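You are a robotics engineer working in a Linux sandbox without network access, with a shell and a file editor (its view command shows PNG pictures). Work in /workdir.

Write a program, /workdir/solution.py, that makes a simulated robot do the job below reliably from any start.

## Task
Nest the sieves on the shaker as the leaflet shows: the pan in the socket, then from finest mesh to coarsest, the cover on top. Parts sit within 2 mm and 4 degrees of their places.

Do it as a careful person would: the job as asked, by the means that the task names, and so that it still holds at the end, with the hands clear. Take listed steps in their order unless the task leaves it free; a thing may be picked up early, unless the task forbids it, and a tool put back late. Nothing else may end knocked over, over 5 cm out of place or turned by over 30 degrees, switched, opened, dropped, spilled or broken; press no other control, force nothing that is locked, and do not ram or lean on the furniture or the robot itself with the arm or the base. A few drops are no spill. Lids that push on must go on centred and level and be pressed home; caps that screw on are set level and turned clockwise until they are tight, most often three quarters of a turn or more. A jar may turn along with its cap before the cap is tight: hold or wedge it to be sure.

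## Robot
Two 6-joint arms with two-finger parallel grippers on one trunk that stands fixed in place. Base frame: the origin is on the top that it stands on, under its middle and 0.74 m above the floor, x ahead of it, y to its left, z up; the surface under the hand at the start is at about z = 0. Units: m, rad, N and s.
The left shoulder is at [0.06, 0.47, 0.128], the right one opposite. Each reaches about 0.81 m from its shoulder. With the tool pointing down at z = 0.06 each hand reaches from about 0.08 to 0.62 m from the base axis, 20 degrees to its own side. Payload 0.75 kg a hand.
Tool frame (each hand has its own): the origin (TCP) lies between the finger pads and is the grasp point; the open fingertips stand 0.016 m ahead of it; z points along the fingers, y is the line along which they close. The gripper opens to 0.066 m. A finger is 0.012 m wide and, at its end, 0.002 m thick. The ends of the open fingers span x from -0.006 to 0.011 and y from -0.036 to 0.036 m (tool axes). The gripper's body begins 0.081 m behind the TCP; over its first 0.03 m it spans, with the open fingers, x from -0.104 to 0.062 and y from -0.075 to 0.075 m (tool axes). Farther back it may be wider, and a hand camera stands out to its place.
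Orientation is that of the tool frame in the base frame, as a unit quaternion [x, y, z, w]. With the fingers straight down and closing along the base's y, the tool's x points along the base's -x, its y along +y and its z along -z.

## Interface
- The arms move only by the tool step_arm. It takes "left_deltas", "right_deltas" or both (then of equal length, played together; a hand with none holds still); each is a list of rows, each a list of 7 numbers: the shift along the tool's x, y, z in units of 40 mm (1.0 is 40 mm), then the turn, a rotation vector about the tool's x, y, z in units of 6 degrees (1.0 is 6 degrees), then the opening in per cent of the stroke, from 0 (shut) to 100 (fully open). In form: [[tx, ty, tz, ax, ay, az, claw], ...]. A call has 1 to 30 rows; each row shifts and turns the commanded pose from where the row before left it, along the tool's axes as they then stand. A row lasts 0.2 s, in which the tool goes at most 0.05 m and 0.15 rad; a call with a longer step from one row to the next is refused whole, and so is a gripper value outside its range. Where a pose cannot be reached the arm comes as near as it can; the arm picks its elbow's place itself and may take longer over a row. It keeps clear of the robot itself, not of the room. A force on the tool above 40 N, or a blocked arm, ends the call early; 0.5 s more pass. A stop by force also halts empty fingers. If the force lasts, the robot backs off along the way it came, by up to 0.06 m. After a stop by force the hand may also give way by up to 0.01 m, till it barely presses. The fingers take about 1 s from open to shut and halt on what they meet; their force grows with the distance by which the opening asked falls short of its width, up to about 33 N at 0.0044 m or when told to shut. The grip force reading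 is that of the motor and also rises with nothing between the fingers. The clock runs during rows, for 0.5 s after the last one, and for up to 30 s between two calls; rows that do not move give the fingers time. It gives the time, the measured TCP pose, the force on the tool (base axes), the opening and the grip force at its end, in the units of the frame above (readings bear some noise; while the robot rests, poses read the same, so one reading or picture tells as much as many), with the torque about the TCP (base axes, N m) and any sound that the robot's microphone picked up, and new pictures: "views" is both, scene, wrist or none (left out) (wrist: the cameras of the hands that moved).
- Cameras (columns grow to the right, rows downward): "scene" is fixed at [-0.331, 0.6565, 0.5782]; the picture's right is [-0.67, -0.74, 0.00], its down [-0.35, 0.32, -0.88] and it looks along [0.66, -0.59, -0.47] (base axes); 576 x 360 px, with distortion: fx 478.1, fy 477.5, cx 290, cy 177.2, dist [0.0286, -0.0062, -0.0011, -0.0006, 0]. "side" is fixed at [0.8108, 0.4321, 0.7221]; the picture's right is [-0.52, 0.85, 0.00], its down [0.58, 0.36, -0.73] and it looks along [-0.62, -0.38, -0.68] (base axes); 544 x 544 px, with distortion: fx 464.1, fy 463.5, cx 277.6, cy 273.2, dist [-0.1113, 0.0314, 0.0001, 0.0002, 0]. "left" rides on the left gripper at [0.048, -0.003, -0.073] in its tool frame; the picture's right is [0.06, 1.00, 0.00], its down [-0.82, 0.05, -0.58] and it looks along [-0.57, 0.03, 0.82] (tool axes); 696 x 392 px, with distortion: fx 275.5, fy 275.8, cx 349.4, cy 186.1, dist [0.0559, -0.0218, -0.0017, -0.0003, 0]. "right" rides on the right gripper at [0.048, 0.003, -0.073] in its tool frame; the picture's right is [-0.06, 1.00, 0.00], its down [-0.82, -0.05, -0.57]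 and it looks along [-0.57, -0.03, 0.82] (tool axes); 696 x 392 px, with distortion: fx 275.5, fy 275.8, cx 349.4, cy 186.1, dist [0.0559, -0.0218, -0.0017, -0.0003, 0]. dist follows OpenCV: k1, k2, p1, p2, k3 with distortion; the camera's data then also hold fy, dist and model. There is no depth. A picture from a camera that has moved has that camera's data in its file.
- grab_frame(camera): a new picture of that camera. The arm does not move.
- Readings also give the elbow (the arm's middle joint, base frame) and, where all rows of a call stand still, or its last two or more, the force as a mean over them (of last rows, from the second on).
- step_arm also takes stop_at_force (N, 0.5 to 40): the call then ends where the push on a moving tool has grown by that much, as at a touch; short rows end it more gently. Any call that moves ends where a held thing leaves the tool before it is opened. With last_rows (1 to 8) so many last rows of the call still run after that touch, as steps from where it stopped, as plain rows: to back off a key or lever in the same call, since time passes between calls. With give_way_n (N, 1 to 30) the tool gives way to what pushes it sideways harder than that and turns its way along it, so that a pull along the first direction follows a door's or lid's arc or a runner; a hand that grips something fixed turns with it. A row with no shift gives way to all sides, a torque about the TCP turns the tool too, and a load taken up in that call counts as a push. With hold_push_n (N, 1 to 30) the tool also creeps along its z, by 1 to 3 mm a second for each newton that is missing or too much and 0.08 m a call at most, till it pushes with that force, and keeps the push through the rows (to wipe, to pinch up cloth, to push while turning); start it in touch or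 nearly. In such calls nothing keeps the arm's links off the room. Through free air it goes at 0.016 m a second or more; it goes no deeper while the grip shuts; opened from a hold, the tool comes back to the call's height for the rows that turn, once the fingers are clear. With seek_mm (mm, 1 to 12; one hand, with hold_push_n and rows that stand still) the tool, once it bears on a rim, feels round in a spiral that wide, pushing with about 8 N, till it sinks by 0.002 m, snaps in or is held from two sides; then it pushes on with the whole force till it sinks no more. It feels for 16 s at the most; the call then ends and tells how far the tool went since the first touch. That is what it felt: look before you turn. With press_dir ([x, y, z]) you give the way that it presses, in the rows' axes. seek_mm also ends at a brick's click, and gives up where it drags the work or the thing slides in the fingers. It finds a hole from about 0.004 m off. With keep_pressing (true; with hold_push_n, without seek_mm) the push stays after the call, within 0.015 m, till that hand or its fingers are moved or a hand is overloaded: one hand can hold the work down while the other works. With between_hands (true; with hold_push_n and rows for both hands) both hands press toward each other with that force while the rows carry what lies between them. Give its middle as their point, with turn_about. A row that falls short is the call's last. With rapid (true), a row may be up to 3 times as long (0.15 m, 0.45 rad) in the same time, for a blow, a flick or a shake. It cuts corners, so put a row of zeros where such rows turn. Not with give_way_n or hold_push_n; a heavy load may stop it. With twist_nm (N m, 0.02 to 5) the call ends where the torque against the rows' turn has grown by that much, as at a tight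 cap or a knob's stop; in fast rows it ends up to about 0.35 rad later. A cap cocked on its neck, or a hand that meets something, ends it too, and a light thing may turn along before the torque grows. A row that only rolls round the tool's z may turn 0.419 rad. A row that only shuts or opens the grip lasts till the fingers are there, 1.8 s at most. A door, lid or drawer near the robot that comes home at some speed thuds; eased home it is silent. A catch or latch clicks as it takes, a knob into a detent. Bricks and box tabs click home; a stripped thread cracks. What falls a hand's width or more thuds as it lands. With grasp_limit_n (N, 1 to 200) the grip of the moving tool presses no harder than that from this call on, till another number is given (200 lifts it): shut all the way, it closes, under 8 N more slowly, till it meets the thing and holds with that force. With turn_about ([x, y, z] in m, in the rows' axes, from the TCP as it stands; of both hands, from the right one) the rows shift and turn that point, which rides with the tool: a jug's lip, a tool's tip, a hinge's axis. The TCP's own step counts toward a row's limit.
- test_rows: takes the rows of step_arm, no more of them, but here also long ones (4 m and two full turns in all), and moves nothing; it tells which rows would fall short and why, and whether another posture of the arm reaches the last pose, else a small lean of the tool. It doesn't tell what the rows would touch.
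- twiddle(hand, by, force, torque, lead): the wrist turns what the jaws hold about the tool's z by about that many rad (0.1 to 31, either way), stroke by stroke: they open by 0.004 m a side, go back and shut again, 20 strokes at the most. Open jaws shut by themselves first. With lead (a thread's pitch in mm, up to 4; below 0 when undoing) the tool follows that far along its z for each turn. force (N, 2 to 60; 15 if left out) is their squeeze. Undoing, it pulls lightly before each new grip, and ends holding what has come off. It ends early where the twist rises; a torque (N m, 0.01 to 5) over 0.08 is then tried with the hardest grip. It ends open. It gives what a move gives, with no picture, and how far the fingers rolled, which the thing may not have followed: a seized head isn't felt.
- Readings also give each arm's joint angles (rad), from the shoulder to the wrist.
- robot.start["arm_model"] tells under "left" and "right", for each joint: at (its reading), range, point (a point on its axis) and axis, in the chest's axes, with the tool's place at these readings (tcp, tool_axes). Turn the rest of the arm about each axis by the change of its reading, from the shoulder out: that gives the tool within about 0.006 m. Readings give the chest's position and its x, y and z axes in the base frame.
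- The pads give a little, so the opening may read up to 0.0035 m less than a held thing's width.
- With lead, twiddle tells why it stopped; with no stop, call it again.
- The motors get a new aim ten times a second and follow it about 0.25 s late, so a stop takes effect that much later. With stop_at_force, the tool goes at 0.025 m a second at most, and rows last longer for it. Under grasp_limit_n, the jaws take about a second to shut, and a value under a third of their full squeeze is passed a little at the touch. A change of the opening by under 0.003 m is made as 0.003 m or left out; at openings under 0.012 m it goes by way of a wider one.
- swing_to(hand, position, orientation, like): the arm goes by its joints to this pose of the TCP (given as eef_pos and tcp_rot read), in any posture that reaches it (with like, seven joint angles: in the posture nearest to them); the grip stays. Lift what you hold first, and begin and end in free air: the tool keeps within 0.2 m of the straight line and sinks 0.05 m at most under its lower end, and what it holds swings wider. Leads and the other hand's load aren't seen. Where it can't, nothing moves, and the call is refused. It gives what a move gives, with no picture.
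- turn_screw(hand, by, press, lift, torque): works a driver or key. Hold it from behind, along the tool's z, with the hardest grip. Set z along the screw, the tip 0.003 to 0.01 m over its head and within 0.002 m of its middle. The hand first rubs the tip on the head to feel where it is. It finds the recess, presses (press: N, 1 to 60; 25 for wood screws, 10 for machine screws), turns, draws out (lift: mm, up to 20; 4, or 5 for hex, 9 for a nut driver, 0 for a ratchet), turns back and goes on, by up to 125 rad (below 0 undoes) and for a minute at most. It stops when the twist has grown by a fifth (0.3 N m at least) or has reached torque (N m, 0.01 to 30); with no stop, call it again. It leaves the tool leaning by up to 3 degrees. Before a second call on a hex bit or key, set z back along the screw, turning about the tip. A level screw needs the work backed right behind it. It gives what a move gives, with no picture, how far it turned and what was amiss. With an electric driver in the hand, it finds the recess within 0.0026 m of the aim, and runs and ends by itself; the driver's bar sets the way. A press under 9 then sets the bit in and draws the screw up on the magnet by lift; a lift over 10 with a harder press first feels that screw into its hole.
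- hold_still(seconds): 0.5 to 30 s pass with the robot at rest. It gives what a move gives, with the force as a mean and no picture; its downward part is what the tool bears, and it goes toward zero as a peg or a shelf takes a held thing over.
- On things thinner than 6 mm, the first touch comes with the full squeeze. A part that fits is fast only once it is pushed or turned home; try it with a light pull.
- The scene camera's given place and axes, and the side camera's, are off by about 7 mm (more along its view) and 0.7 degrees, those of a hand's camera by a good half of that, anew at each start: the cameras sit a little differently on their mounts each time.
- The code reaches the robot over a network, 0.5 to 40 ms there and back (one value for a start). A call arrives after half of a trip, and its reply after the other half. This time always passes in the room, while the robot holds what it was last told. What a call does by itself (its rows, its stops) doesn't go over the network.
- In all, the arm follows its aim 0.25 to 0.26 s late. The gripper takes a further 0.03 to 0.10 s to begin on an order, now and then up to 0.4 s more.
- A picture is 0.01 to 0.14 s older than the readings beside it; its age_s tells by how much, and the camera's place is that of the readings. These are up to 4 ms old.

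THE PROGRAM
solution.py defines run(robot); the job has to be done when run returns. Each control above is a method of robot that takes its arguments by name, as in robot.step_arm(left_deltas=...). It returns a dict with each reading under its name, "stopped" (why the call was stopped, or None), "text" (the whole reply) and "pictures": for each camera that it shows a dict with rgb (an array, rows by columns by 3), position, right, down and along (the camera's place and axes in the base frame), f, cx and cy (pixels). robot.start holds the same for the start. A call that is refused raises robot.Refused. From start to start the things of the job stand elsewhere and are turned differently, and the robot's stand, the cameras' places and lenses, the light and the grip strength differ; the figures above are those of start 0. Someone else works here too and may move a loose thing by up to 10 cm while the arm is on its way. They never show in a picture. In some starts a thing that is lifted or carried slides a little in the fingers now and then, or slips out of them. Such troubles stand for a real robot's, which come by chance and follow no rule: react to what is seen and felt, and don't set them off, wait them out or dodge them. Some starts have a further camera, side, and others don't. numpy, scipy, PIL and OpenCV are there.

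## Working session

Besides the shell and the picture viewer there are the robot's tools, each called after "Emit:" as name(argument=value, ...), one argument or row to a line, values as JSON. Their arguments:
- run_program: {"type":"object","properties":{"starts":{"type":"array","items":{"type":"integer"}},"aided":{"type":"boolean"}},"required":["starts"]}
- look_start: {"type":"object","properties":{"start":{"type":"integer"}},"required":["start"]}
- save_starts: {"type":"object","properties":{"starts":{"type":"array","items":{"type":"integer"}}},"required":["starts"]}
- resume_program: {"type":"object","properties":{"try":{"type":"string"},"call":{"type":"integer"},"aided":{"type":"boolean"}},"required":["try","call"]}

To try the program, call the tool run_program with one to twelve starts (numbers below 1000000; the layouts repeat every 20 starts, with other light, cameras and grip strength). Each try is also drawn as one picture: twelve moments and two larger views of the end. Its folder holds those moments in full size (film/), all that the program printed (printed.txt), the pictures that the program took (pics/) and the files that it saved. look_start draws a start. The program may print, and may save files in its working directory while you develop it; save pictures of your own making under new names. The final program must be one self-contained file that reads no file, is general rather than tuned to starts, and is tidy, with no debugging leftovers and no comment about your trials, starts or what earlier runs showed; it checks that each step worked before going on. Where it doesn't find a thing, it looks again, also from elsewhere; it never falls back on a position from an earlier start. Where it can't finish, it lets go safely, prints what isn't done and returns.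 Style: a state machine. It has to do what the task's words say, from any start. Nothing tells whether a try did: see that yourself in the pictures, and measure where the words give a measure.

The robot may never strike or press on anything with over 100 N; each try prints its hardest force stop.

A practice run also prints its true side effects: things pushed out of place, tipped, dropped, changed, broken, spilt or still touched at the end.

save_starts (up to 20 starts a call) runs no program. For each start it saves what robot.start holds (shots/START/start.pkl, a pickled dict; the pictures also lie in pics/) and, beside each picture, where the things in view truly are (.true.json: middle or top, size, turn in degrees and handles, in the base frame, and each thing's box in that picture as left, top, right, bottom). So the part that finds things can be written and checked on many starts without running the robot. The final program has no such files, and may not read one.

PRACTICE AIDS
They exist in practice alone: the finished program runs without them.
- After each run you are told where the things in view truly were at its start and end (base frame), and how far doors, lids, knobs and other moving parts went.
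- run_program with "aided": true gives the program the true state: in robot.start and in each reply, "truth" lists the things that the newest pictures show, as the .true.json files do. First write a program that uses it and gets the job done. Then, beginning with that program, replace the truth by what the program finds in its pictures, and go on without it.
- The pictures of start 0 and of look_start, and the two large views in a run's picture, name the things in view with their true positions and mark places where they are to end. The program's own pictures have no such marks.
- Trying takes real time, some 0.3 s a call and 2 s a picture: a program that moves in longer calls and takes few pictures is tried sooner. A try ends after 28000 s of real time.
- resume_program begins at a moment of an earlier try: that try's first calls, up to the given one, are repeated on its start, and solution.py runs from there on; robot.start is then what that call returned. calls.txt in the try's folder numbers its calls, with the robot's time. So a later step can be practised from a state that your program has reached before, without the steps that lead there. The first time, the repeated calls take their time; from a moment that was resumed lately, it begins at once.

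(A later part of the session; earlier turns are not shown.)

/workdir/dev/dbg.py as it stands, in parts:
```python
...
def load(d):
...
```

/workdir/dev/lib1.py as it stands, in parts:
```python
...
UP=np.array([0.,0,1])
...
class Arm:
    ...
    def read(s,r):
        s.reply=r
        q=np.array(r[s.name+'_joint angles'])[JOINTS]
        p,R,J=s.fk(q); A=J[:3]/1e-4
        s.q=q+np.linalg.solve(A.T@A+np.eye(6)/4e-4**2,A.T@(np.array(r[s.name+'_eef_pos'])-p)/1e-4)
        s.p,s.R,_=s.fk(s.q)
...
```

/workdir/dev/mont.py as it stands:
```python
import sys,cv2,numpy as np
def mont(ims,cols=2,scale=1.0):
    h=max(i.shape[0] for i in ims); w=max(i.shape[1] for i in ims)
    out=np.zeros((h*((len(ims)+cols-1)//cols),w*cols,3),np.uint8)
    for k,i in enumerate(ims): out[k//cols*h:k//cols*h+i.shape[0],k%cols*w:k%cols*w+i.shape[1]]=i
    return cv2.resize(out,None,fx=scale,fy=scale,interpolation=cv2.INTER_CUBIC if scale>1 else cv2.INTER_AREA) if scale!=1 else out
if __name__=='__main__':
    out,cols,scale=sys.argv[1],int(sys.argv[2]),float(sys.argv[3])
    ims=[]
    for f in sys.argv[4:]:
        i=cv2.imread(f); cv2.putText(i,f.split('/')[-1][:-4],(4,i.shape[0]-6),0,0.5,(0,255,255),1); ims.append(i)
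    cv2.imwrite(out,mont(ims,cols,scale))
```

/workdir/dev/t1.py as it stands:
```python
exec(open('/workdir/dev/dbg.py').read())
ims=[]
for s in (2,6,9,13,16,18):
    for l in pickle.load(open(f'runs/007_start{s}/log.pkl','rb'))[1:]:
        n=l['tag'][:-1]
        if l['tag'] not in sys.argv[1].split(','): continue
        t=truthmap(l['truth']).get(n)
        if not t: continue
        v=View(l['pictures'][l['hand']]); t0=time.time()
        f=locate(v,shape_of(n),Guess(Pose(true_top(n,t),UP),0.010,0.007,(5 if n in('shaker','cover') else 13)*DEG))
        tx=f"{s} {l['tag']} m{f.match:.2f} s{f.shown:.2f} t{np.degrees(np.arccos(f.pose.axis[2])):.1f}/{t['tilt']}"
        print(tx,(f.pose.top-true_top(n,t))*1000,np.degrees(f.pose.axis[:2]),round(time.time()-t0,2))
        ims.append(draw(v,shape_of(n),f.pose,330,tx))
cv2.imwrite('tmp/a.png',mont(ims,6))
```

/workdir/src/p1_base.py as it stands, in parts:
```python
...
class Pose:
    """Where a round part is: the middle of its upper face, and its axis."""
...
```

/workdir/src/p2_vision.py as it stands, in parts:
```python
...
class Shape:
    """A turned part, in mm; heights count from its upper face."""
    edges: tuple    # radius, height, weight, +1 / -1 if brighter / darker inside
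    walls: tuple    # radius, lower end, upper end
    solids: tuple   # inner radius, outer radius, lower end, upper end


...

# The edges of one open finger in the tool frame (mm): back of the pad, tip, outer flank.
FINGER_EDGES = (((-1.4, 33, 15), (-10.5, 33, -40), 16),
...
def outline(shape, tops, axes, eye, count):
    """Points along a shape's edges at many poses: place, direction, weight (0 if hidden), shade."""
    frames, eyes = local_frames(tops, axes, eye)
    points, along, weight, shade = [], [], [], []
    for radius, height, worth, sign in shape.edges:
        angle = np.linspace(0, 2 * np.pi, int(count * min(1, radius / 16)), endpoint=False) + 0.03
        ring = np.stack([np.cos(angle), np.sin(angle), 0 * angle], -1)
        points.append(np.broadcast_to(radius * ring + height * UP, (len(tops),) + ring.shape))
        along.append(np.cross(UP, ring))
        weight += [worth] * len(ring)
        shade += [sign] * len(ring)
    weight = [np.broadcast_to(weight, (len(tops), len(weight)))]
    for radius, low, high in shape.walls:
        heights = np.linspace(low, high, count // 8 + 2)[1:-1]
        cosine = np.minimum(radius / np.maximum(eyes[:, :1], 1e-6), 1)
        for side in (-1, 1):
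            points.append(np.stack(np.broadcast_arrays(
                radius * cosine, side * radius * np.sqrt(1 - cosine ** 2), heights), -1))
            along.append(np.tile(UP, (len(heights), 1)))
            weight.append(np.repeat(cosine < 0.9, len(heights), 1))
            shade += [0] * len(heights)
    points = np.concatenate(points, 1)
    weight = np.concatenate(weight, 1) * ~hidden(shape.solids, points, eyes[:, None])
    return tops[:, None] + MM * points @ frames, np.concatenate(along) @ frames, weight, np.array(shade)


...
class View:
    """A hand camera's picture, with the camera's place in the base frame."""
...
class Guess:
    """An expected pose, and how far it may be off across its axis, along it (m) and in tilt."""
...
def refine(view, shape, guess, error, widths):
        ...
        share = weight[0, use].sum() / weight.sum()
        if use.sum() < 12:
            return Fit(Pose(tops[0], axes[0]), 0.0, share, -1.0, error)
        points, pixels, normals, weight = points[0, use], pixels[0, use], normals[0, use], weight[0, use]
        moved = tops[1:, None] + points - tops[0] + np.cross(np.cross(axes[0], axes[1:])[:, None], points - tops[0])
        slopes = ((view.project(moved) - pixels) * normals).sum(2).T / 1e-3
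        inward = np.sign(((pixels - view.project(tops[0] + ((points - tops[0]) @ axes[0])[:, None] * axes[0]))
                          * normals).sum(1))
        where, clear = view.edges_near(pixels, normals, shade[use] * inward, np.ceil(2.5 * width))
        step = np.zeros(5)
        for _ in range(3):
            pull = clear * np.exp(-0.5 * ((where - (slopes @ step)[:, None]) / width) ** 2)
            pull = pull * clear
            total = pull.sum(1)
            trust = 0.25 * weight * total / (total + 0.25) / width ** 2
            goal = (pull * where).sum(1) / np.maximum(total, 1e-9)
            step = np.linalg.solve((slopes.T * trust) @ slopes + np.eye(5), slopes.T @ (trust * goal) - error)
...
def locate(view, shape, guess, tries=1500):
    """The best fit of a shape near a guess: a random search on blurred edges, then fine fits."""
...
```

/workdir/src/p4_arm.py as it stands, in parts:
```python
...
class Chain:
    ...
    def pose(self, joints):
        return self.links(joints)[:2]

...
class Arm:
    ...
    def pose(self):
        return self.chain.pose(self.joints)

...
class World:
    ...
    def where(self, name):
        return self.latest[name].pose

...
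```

View /workdir/tmp/a.png

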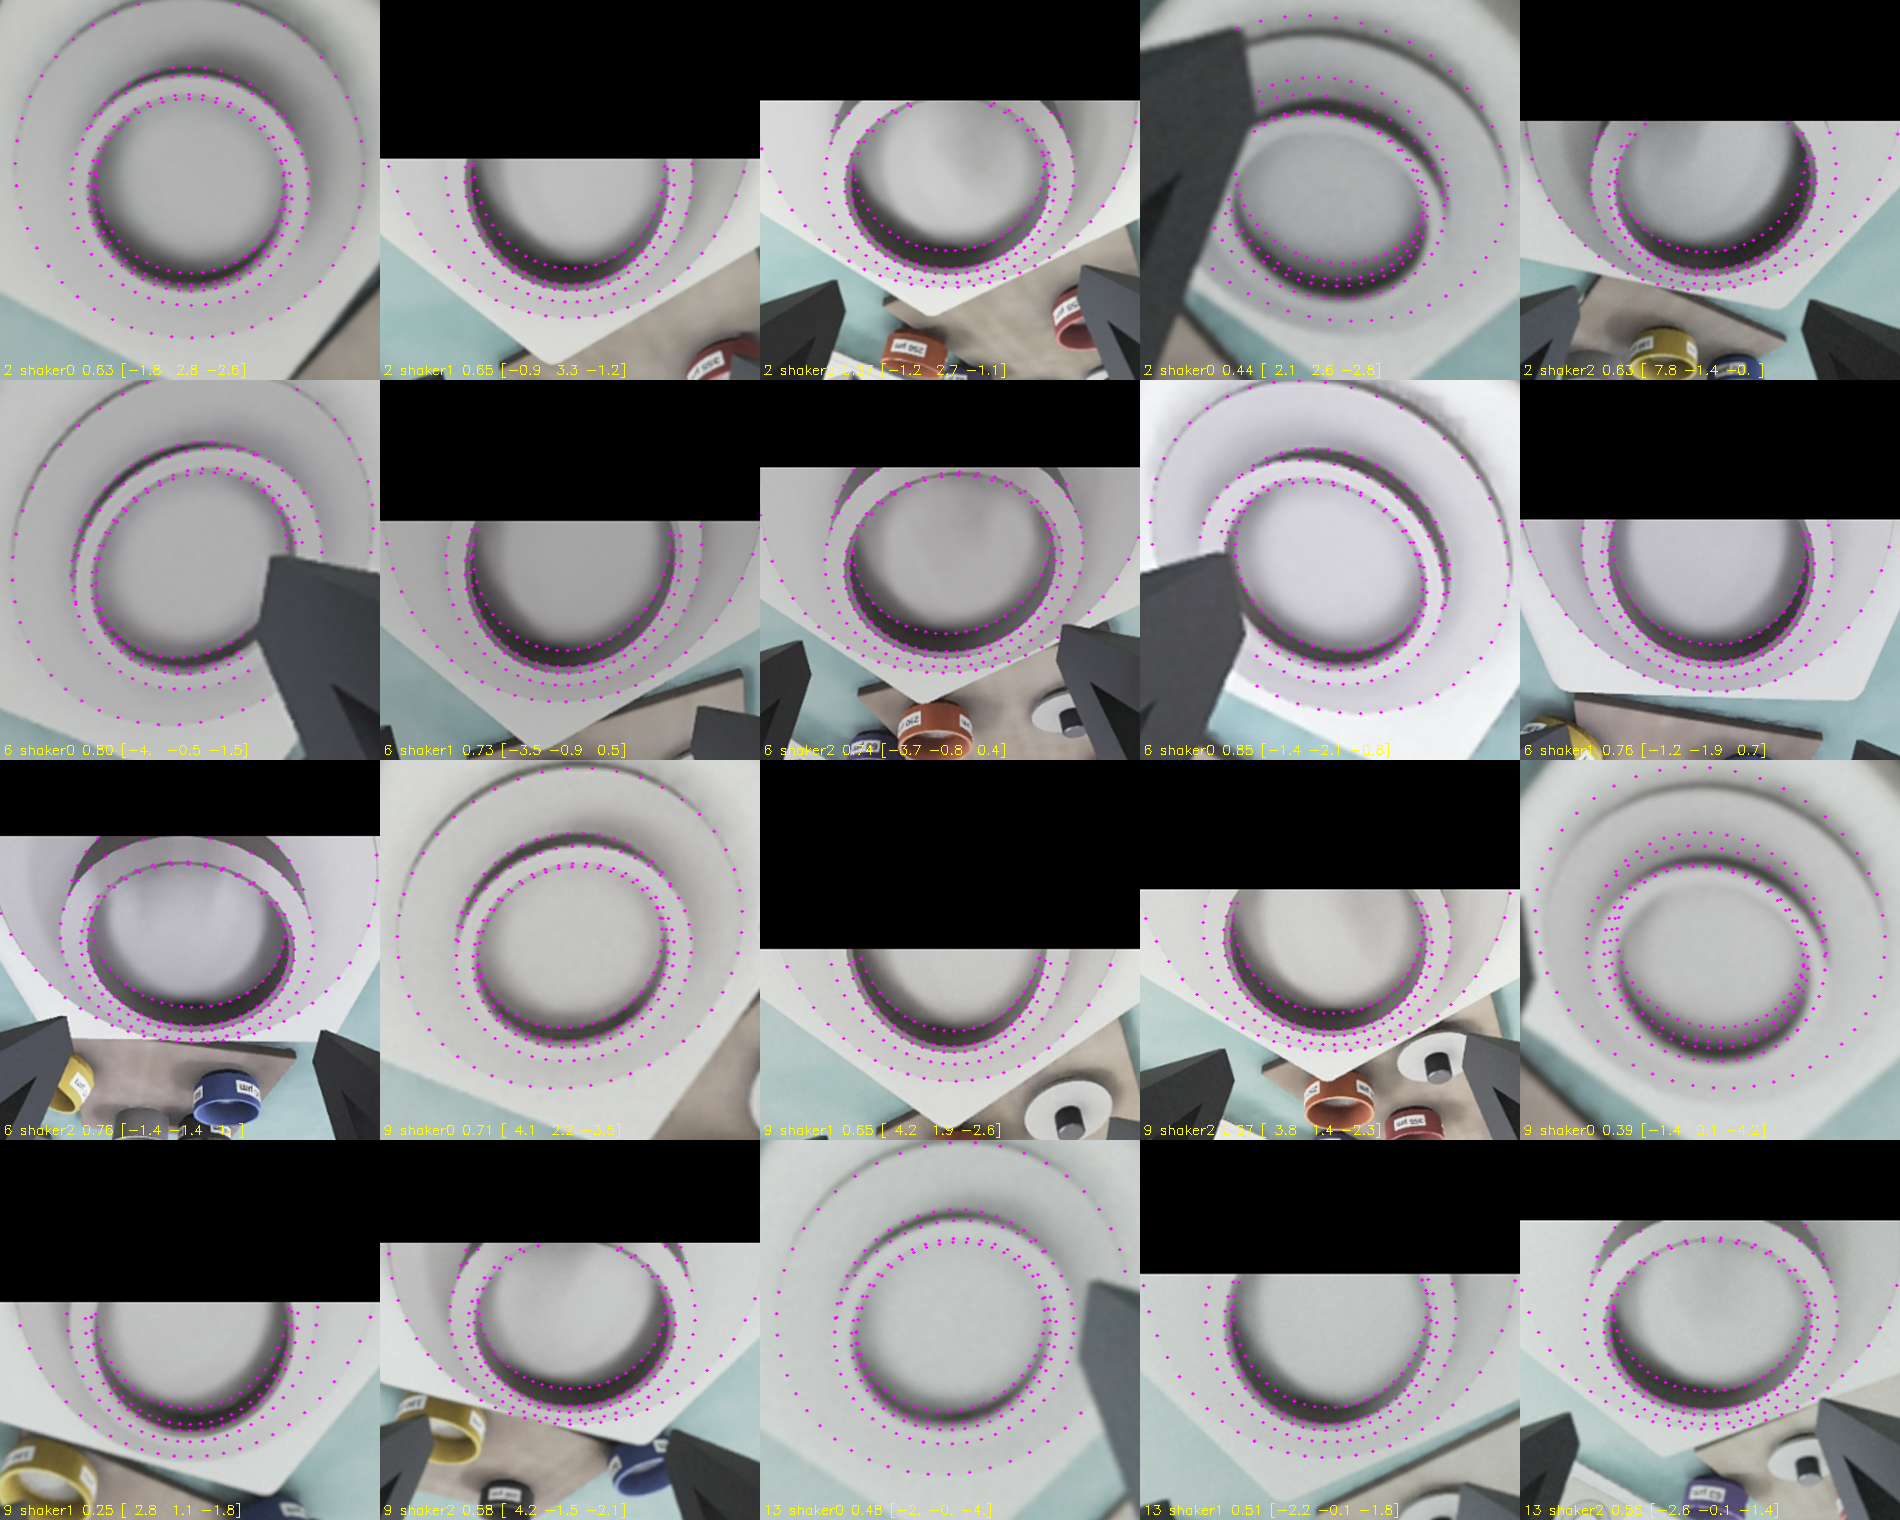

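```bash
cd /workdir; python3 - <<'E'
s=open('src/p2_vision.py').read()
a=s.index('SIEVE = '); b=s.index('# The edges of one open')
s=s[:a]+'''SIEVE = Shape(edges=((29, 0, 1, 1, 0), (26.7, 0, 0.6, 0, -1), (22.6, -21.5, 0.6, 1, 1), (29, -24, 0.8, 0, 0)),
              walls=((29, -24, 0),),
              solids=((26.7, 29, -24, 0),))
PAN = Shape(edges=((29, 0, 1, 1, 1), (26.7, 0, 0.6, -1, -1), (26.2, -29, 0.4, 0, 0), (29, -31, 0.5, 0, 0)),
            walls=((29, -31, 0),),
            solids=((26.7, 29, -31, 0),))
COVER = Shape(edges=((29, 0, 1, 1, 0), (8.4, 17, 0.8, 1, 0), (9, 0, 1, -1, -1)),
              walls=((9, 0, 16),),
              solids=((0, 29, -3, 0), (0, 9, 0, 16)))
SOCKET = Shape(edges=((36.4, 0, 1, 1, 0), (31.2, 0, 1, -1, -1), (29.7, -1.6, 0.5, 1, -1), (36.4, -12, 0.8, -1, -1),
                      (55.2, -12, 0.8, 1, -1)),
               walls=(),
               solids=((29.7, 36.4, -12, -1.6), (31.2, 36.4, -1.6, 0)))

'''+s[b:]
s=s.replace("edges: tuple    # radius, height, weight, +1 / -1 if brighter / darker inside","edges: tuple    # radius, height, weight, shade on the near side and on the far side (1: brighter inside)")
s=s.replace("for radius, height, worth, sign in shape.edges:","for radius, height, worth, near, far in shape.edges:")
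s=s.replace("        shade += [sign] * len(ring)\n","        shade.append(np.where(ring[:, 0] * eyes[:, :1] > radius, near, far))\n")
s=s.replace("            shade += [0] * len(heights)\n","            shade.append(np.zeros((len(tops), len(heights))))\n")
s=s.replace("weight, np.array(shade)","weight, np.concatenate(shade, 1)")
s=s.replace("shade[use] * inward","shade[0, use] * inward")
open('src/p2_vision.py','w').write(s)
E
cat > dev/t8.py <<'E'
exec(open('/workdir/dev/dbg.py').read())
ims=[]
for s,t,d,c in pickle.load(open('tmp/sock.pkl','rb')):
    v=View.__new__(View); v.__dict__=d
    f=locate(v,SOCKET,Guess(Pose(c,UP),0.008,0.006,2*DEG))
    print(s,t[-1],'%.2f %.2f'%(f.match,f.shown),((f.pose.top-c)*1000).round(1),np.degrees(f.pose.axis[:2]).round(1),end=' | ' if t[-1]!='2' else '\n')
E
python3 dev/t8.py; python3 dev/t1.py pan2,black2,red2,blue2 | awk '{printf "%s %s %s %s | ", $1,$2,$3,$5; if (NR%4==0) print ""}'
```

```text
2 0 0.60 1.00 [-1.9  2.8 -2.3] [0.1 0. ] | 2 1 0.64 0.55 [-0.9  3.3 -1.2] [ 0. -0.] | 2 2 0.64 0.76 [-1.2  2.7 -1.1] [-0.1 -0. ]
2 0 0.59 0.86 [ 7.4 -2.3 -4.1] [0.1 0.2] | 2 1 0.65 0.42 [ 8.  -1.7 -1.5] [ 0.  -0.3] | 2 2 0.57 0.68 [ 7.9 -1.5 -0. ] [ 0.2 -0.5]
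6 0 0.77 0.84 [-4.  -0.5 -1.2] [-0.1  0.1] | 6 1 0.73 0.58 [-3.5 -0.9  0.6] [-0.4  0.5] | 6 2 0.71 0.81 [-3.8 -0.9  0.4] [-0.5  0.3]
6 0 0.83 0.85 [-1.4 -2.1 -0.7] [-0.  0.] | 6 1 0.75 0.60 [-1.2 -1.9  0.8] [-0.1 -0.4] | 6 2 0.70 0.87 [-1.4 -1.4  1. ] [-0.1 -0.1]
9 0 0.69 1.00 [ 4.1  2.3 -3.6] [-0.3  0.3] | 9 1 0.41 0.45 [ 1.4 -2.5 -1.3] [-2.3 -3. ] | 9 2 0.65 0.63 [ 3.8  1.4 -2.3] [-0.3  0.4]
9 0 0.53 1.00 [ 4.6 -3.3 -5.9] [-0.1  0.4] | 9 1 0.31 0.54 [ 2.9  0.5 -3.8] [-0.9  3.1] | 9 2 0.54 0.77 [ 4.2 -1.5 -2. ] [-0.4 -0.6]
13 0 0.46 0.97 [-1.8  0.3 -5. ] [-0.1 -0.7] | 13 1 0.48 0.61 [-2.2 -0.  -1.8] [-0.   0.1] | 13 2 0.53 0.84 [-2.6 -0.1 -1.4] [-0.1 -0.1]
13 0 0.67 0.83 [ 1.2 -0.5 -3.8] [-0.1  0.2] | 13 1 0.59 0.61 [ 1.   0.5 -1.8] [ 0.  -0.2] | 13 2 0.61 0.80 [ 0.9  0.7 -1.6] [-0.1  0.1]
16 0 0.69 0.96 [-10.9   3.3  -4.5] [0.3 0.3] | 16 1 0.21 0.47 [-16.5  -7.1  -7.2] [0. 0.] | 16 2 0.64 0.80 [-11.2   2.8  -2.8] [-0.1  0.3]
16 0 0.74 0.71 [-13.1  -6.5  -2.2] [-0.1 -0. ] | 16 1 0.68 0.77 [-13.5  -6.   -0.6] [-0.4 -0.3] | 16 2 0.67 0.93 [-13.3  -5.9   0.1] [-0.4 -0.2]
18 0 0.60 0.77 [ 2.2 -3.7 -1.4] [ 0.3 -0.8] | 18 1 0.42 0.58 [ 2.5 -2.6 -1.1] [-0.6  0.2] | 18 2 0.58 0.82 [ 2.4 -4.4  0.9] [ 0.2 -0.2]
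18 0 0.54 0.98 [ 3.5 -1.9 -3.5] [0.1 0.3] | 18 1 0.33 0.52 [ 2.4  1.6 -3.5] [-0.8  3.4] | 18 2 0.54 0.71 [ 3.6 -1.1 -1.1] [-0.2 -0.6]
2 pan2 m0.80 t1.1/0 | 2 black2 m0.78 t1.2/0 | 2 blue2 m0.74 t1.1/0 | 2 red2 m0.75 t3.2/0 | 
6 pan2 m0.63 t2.4/0 | 6 black2 m0.77 t2.2/0 | 6 blue2 m0.74 t1.8/0 | 6 red2 m0.79 t2.4/0 | 
9 pan2 m0.78 t18.1/18 | 9 black2 m0.73 t2.3/0 | 9 blue2 m0.65 t15.7/14 | 9 red2 m0.76 t1.9/0 | 
13 pan2 m0.73 t18.8/18 | 13 black2 m0.77 t16.8/17 | 13 blue2 m0.62 t22.9/24 | 13 red2 m0.62 t1.5/0 | 
16 pan2 m0.83 t2.8/0 | 16 black2 m0.82 t2.9/0 | 16 blue2 m0.67 t20.2/23 | 16 red2 m0.80 t3.9/0 | 
18 pan2 m0.78 t24.1/21 | 18 black2 m0.79 t3.3/0 | 18 blue2 m0.54 t4.6/0 | 18 red2 m0.79 t1.5/0 | 
```

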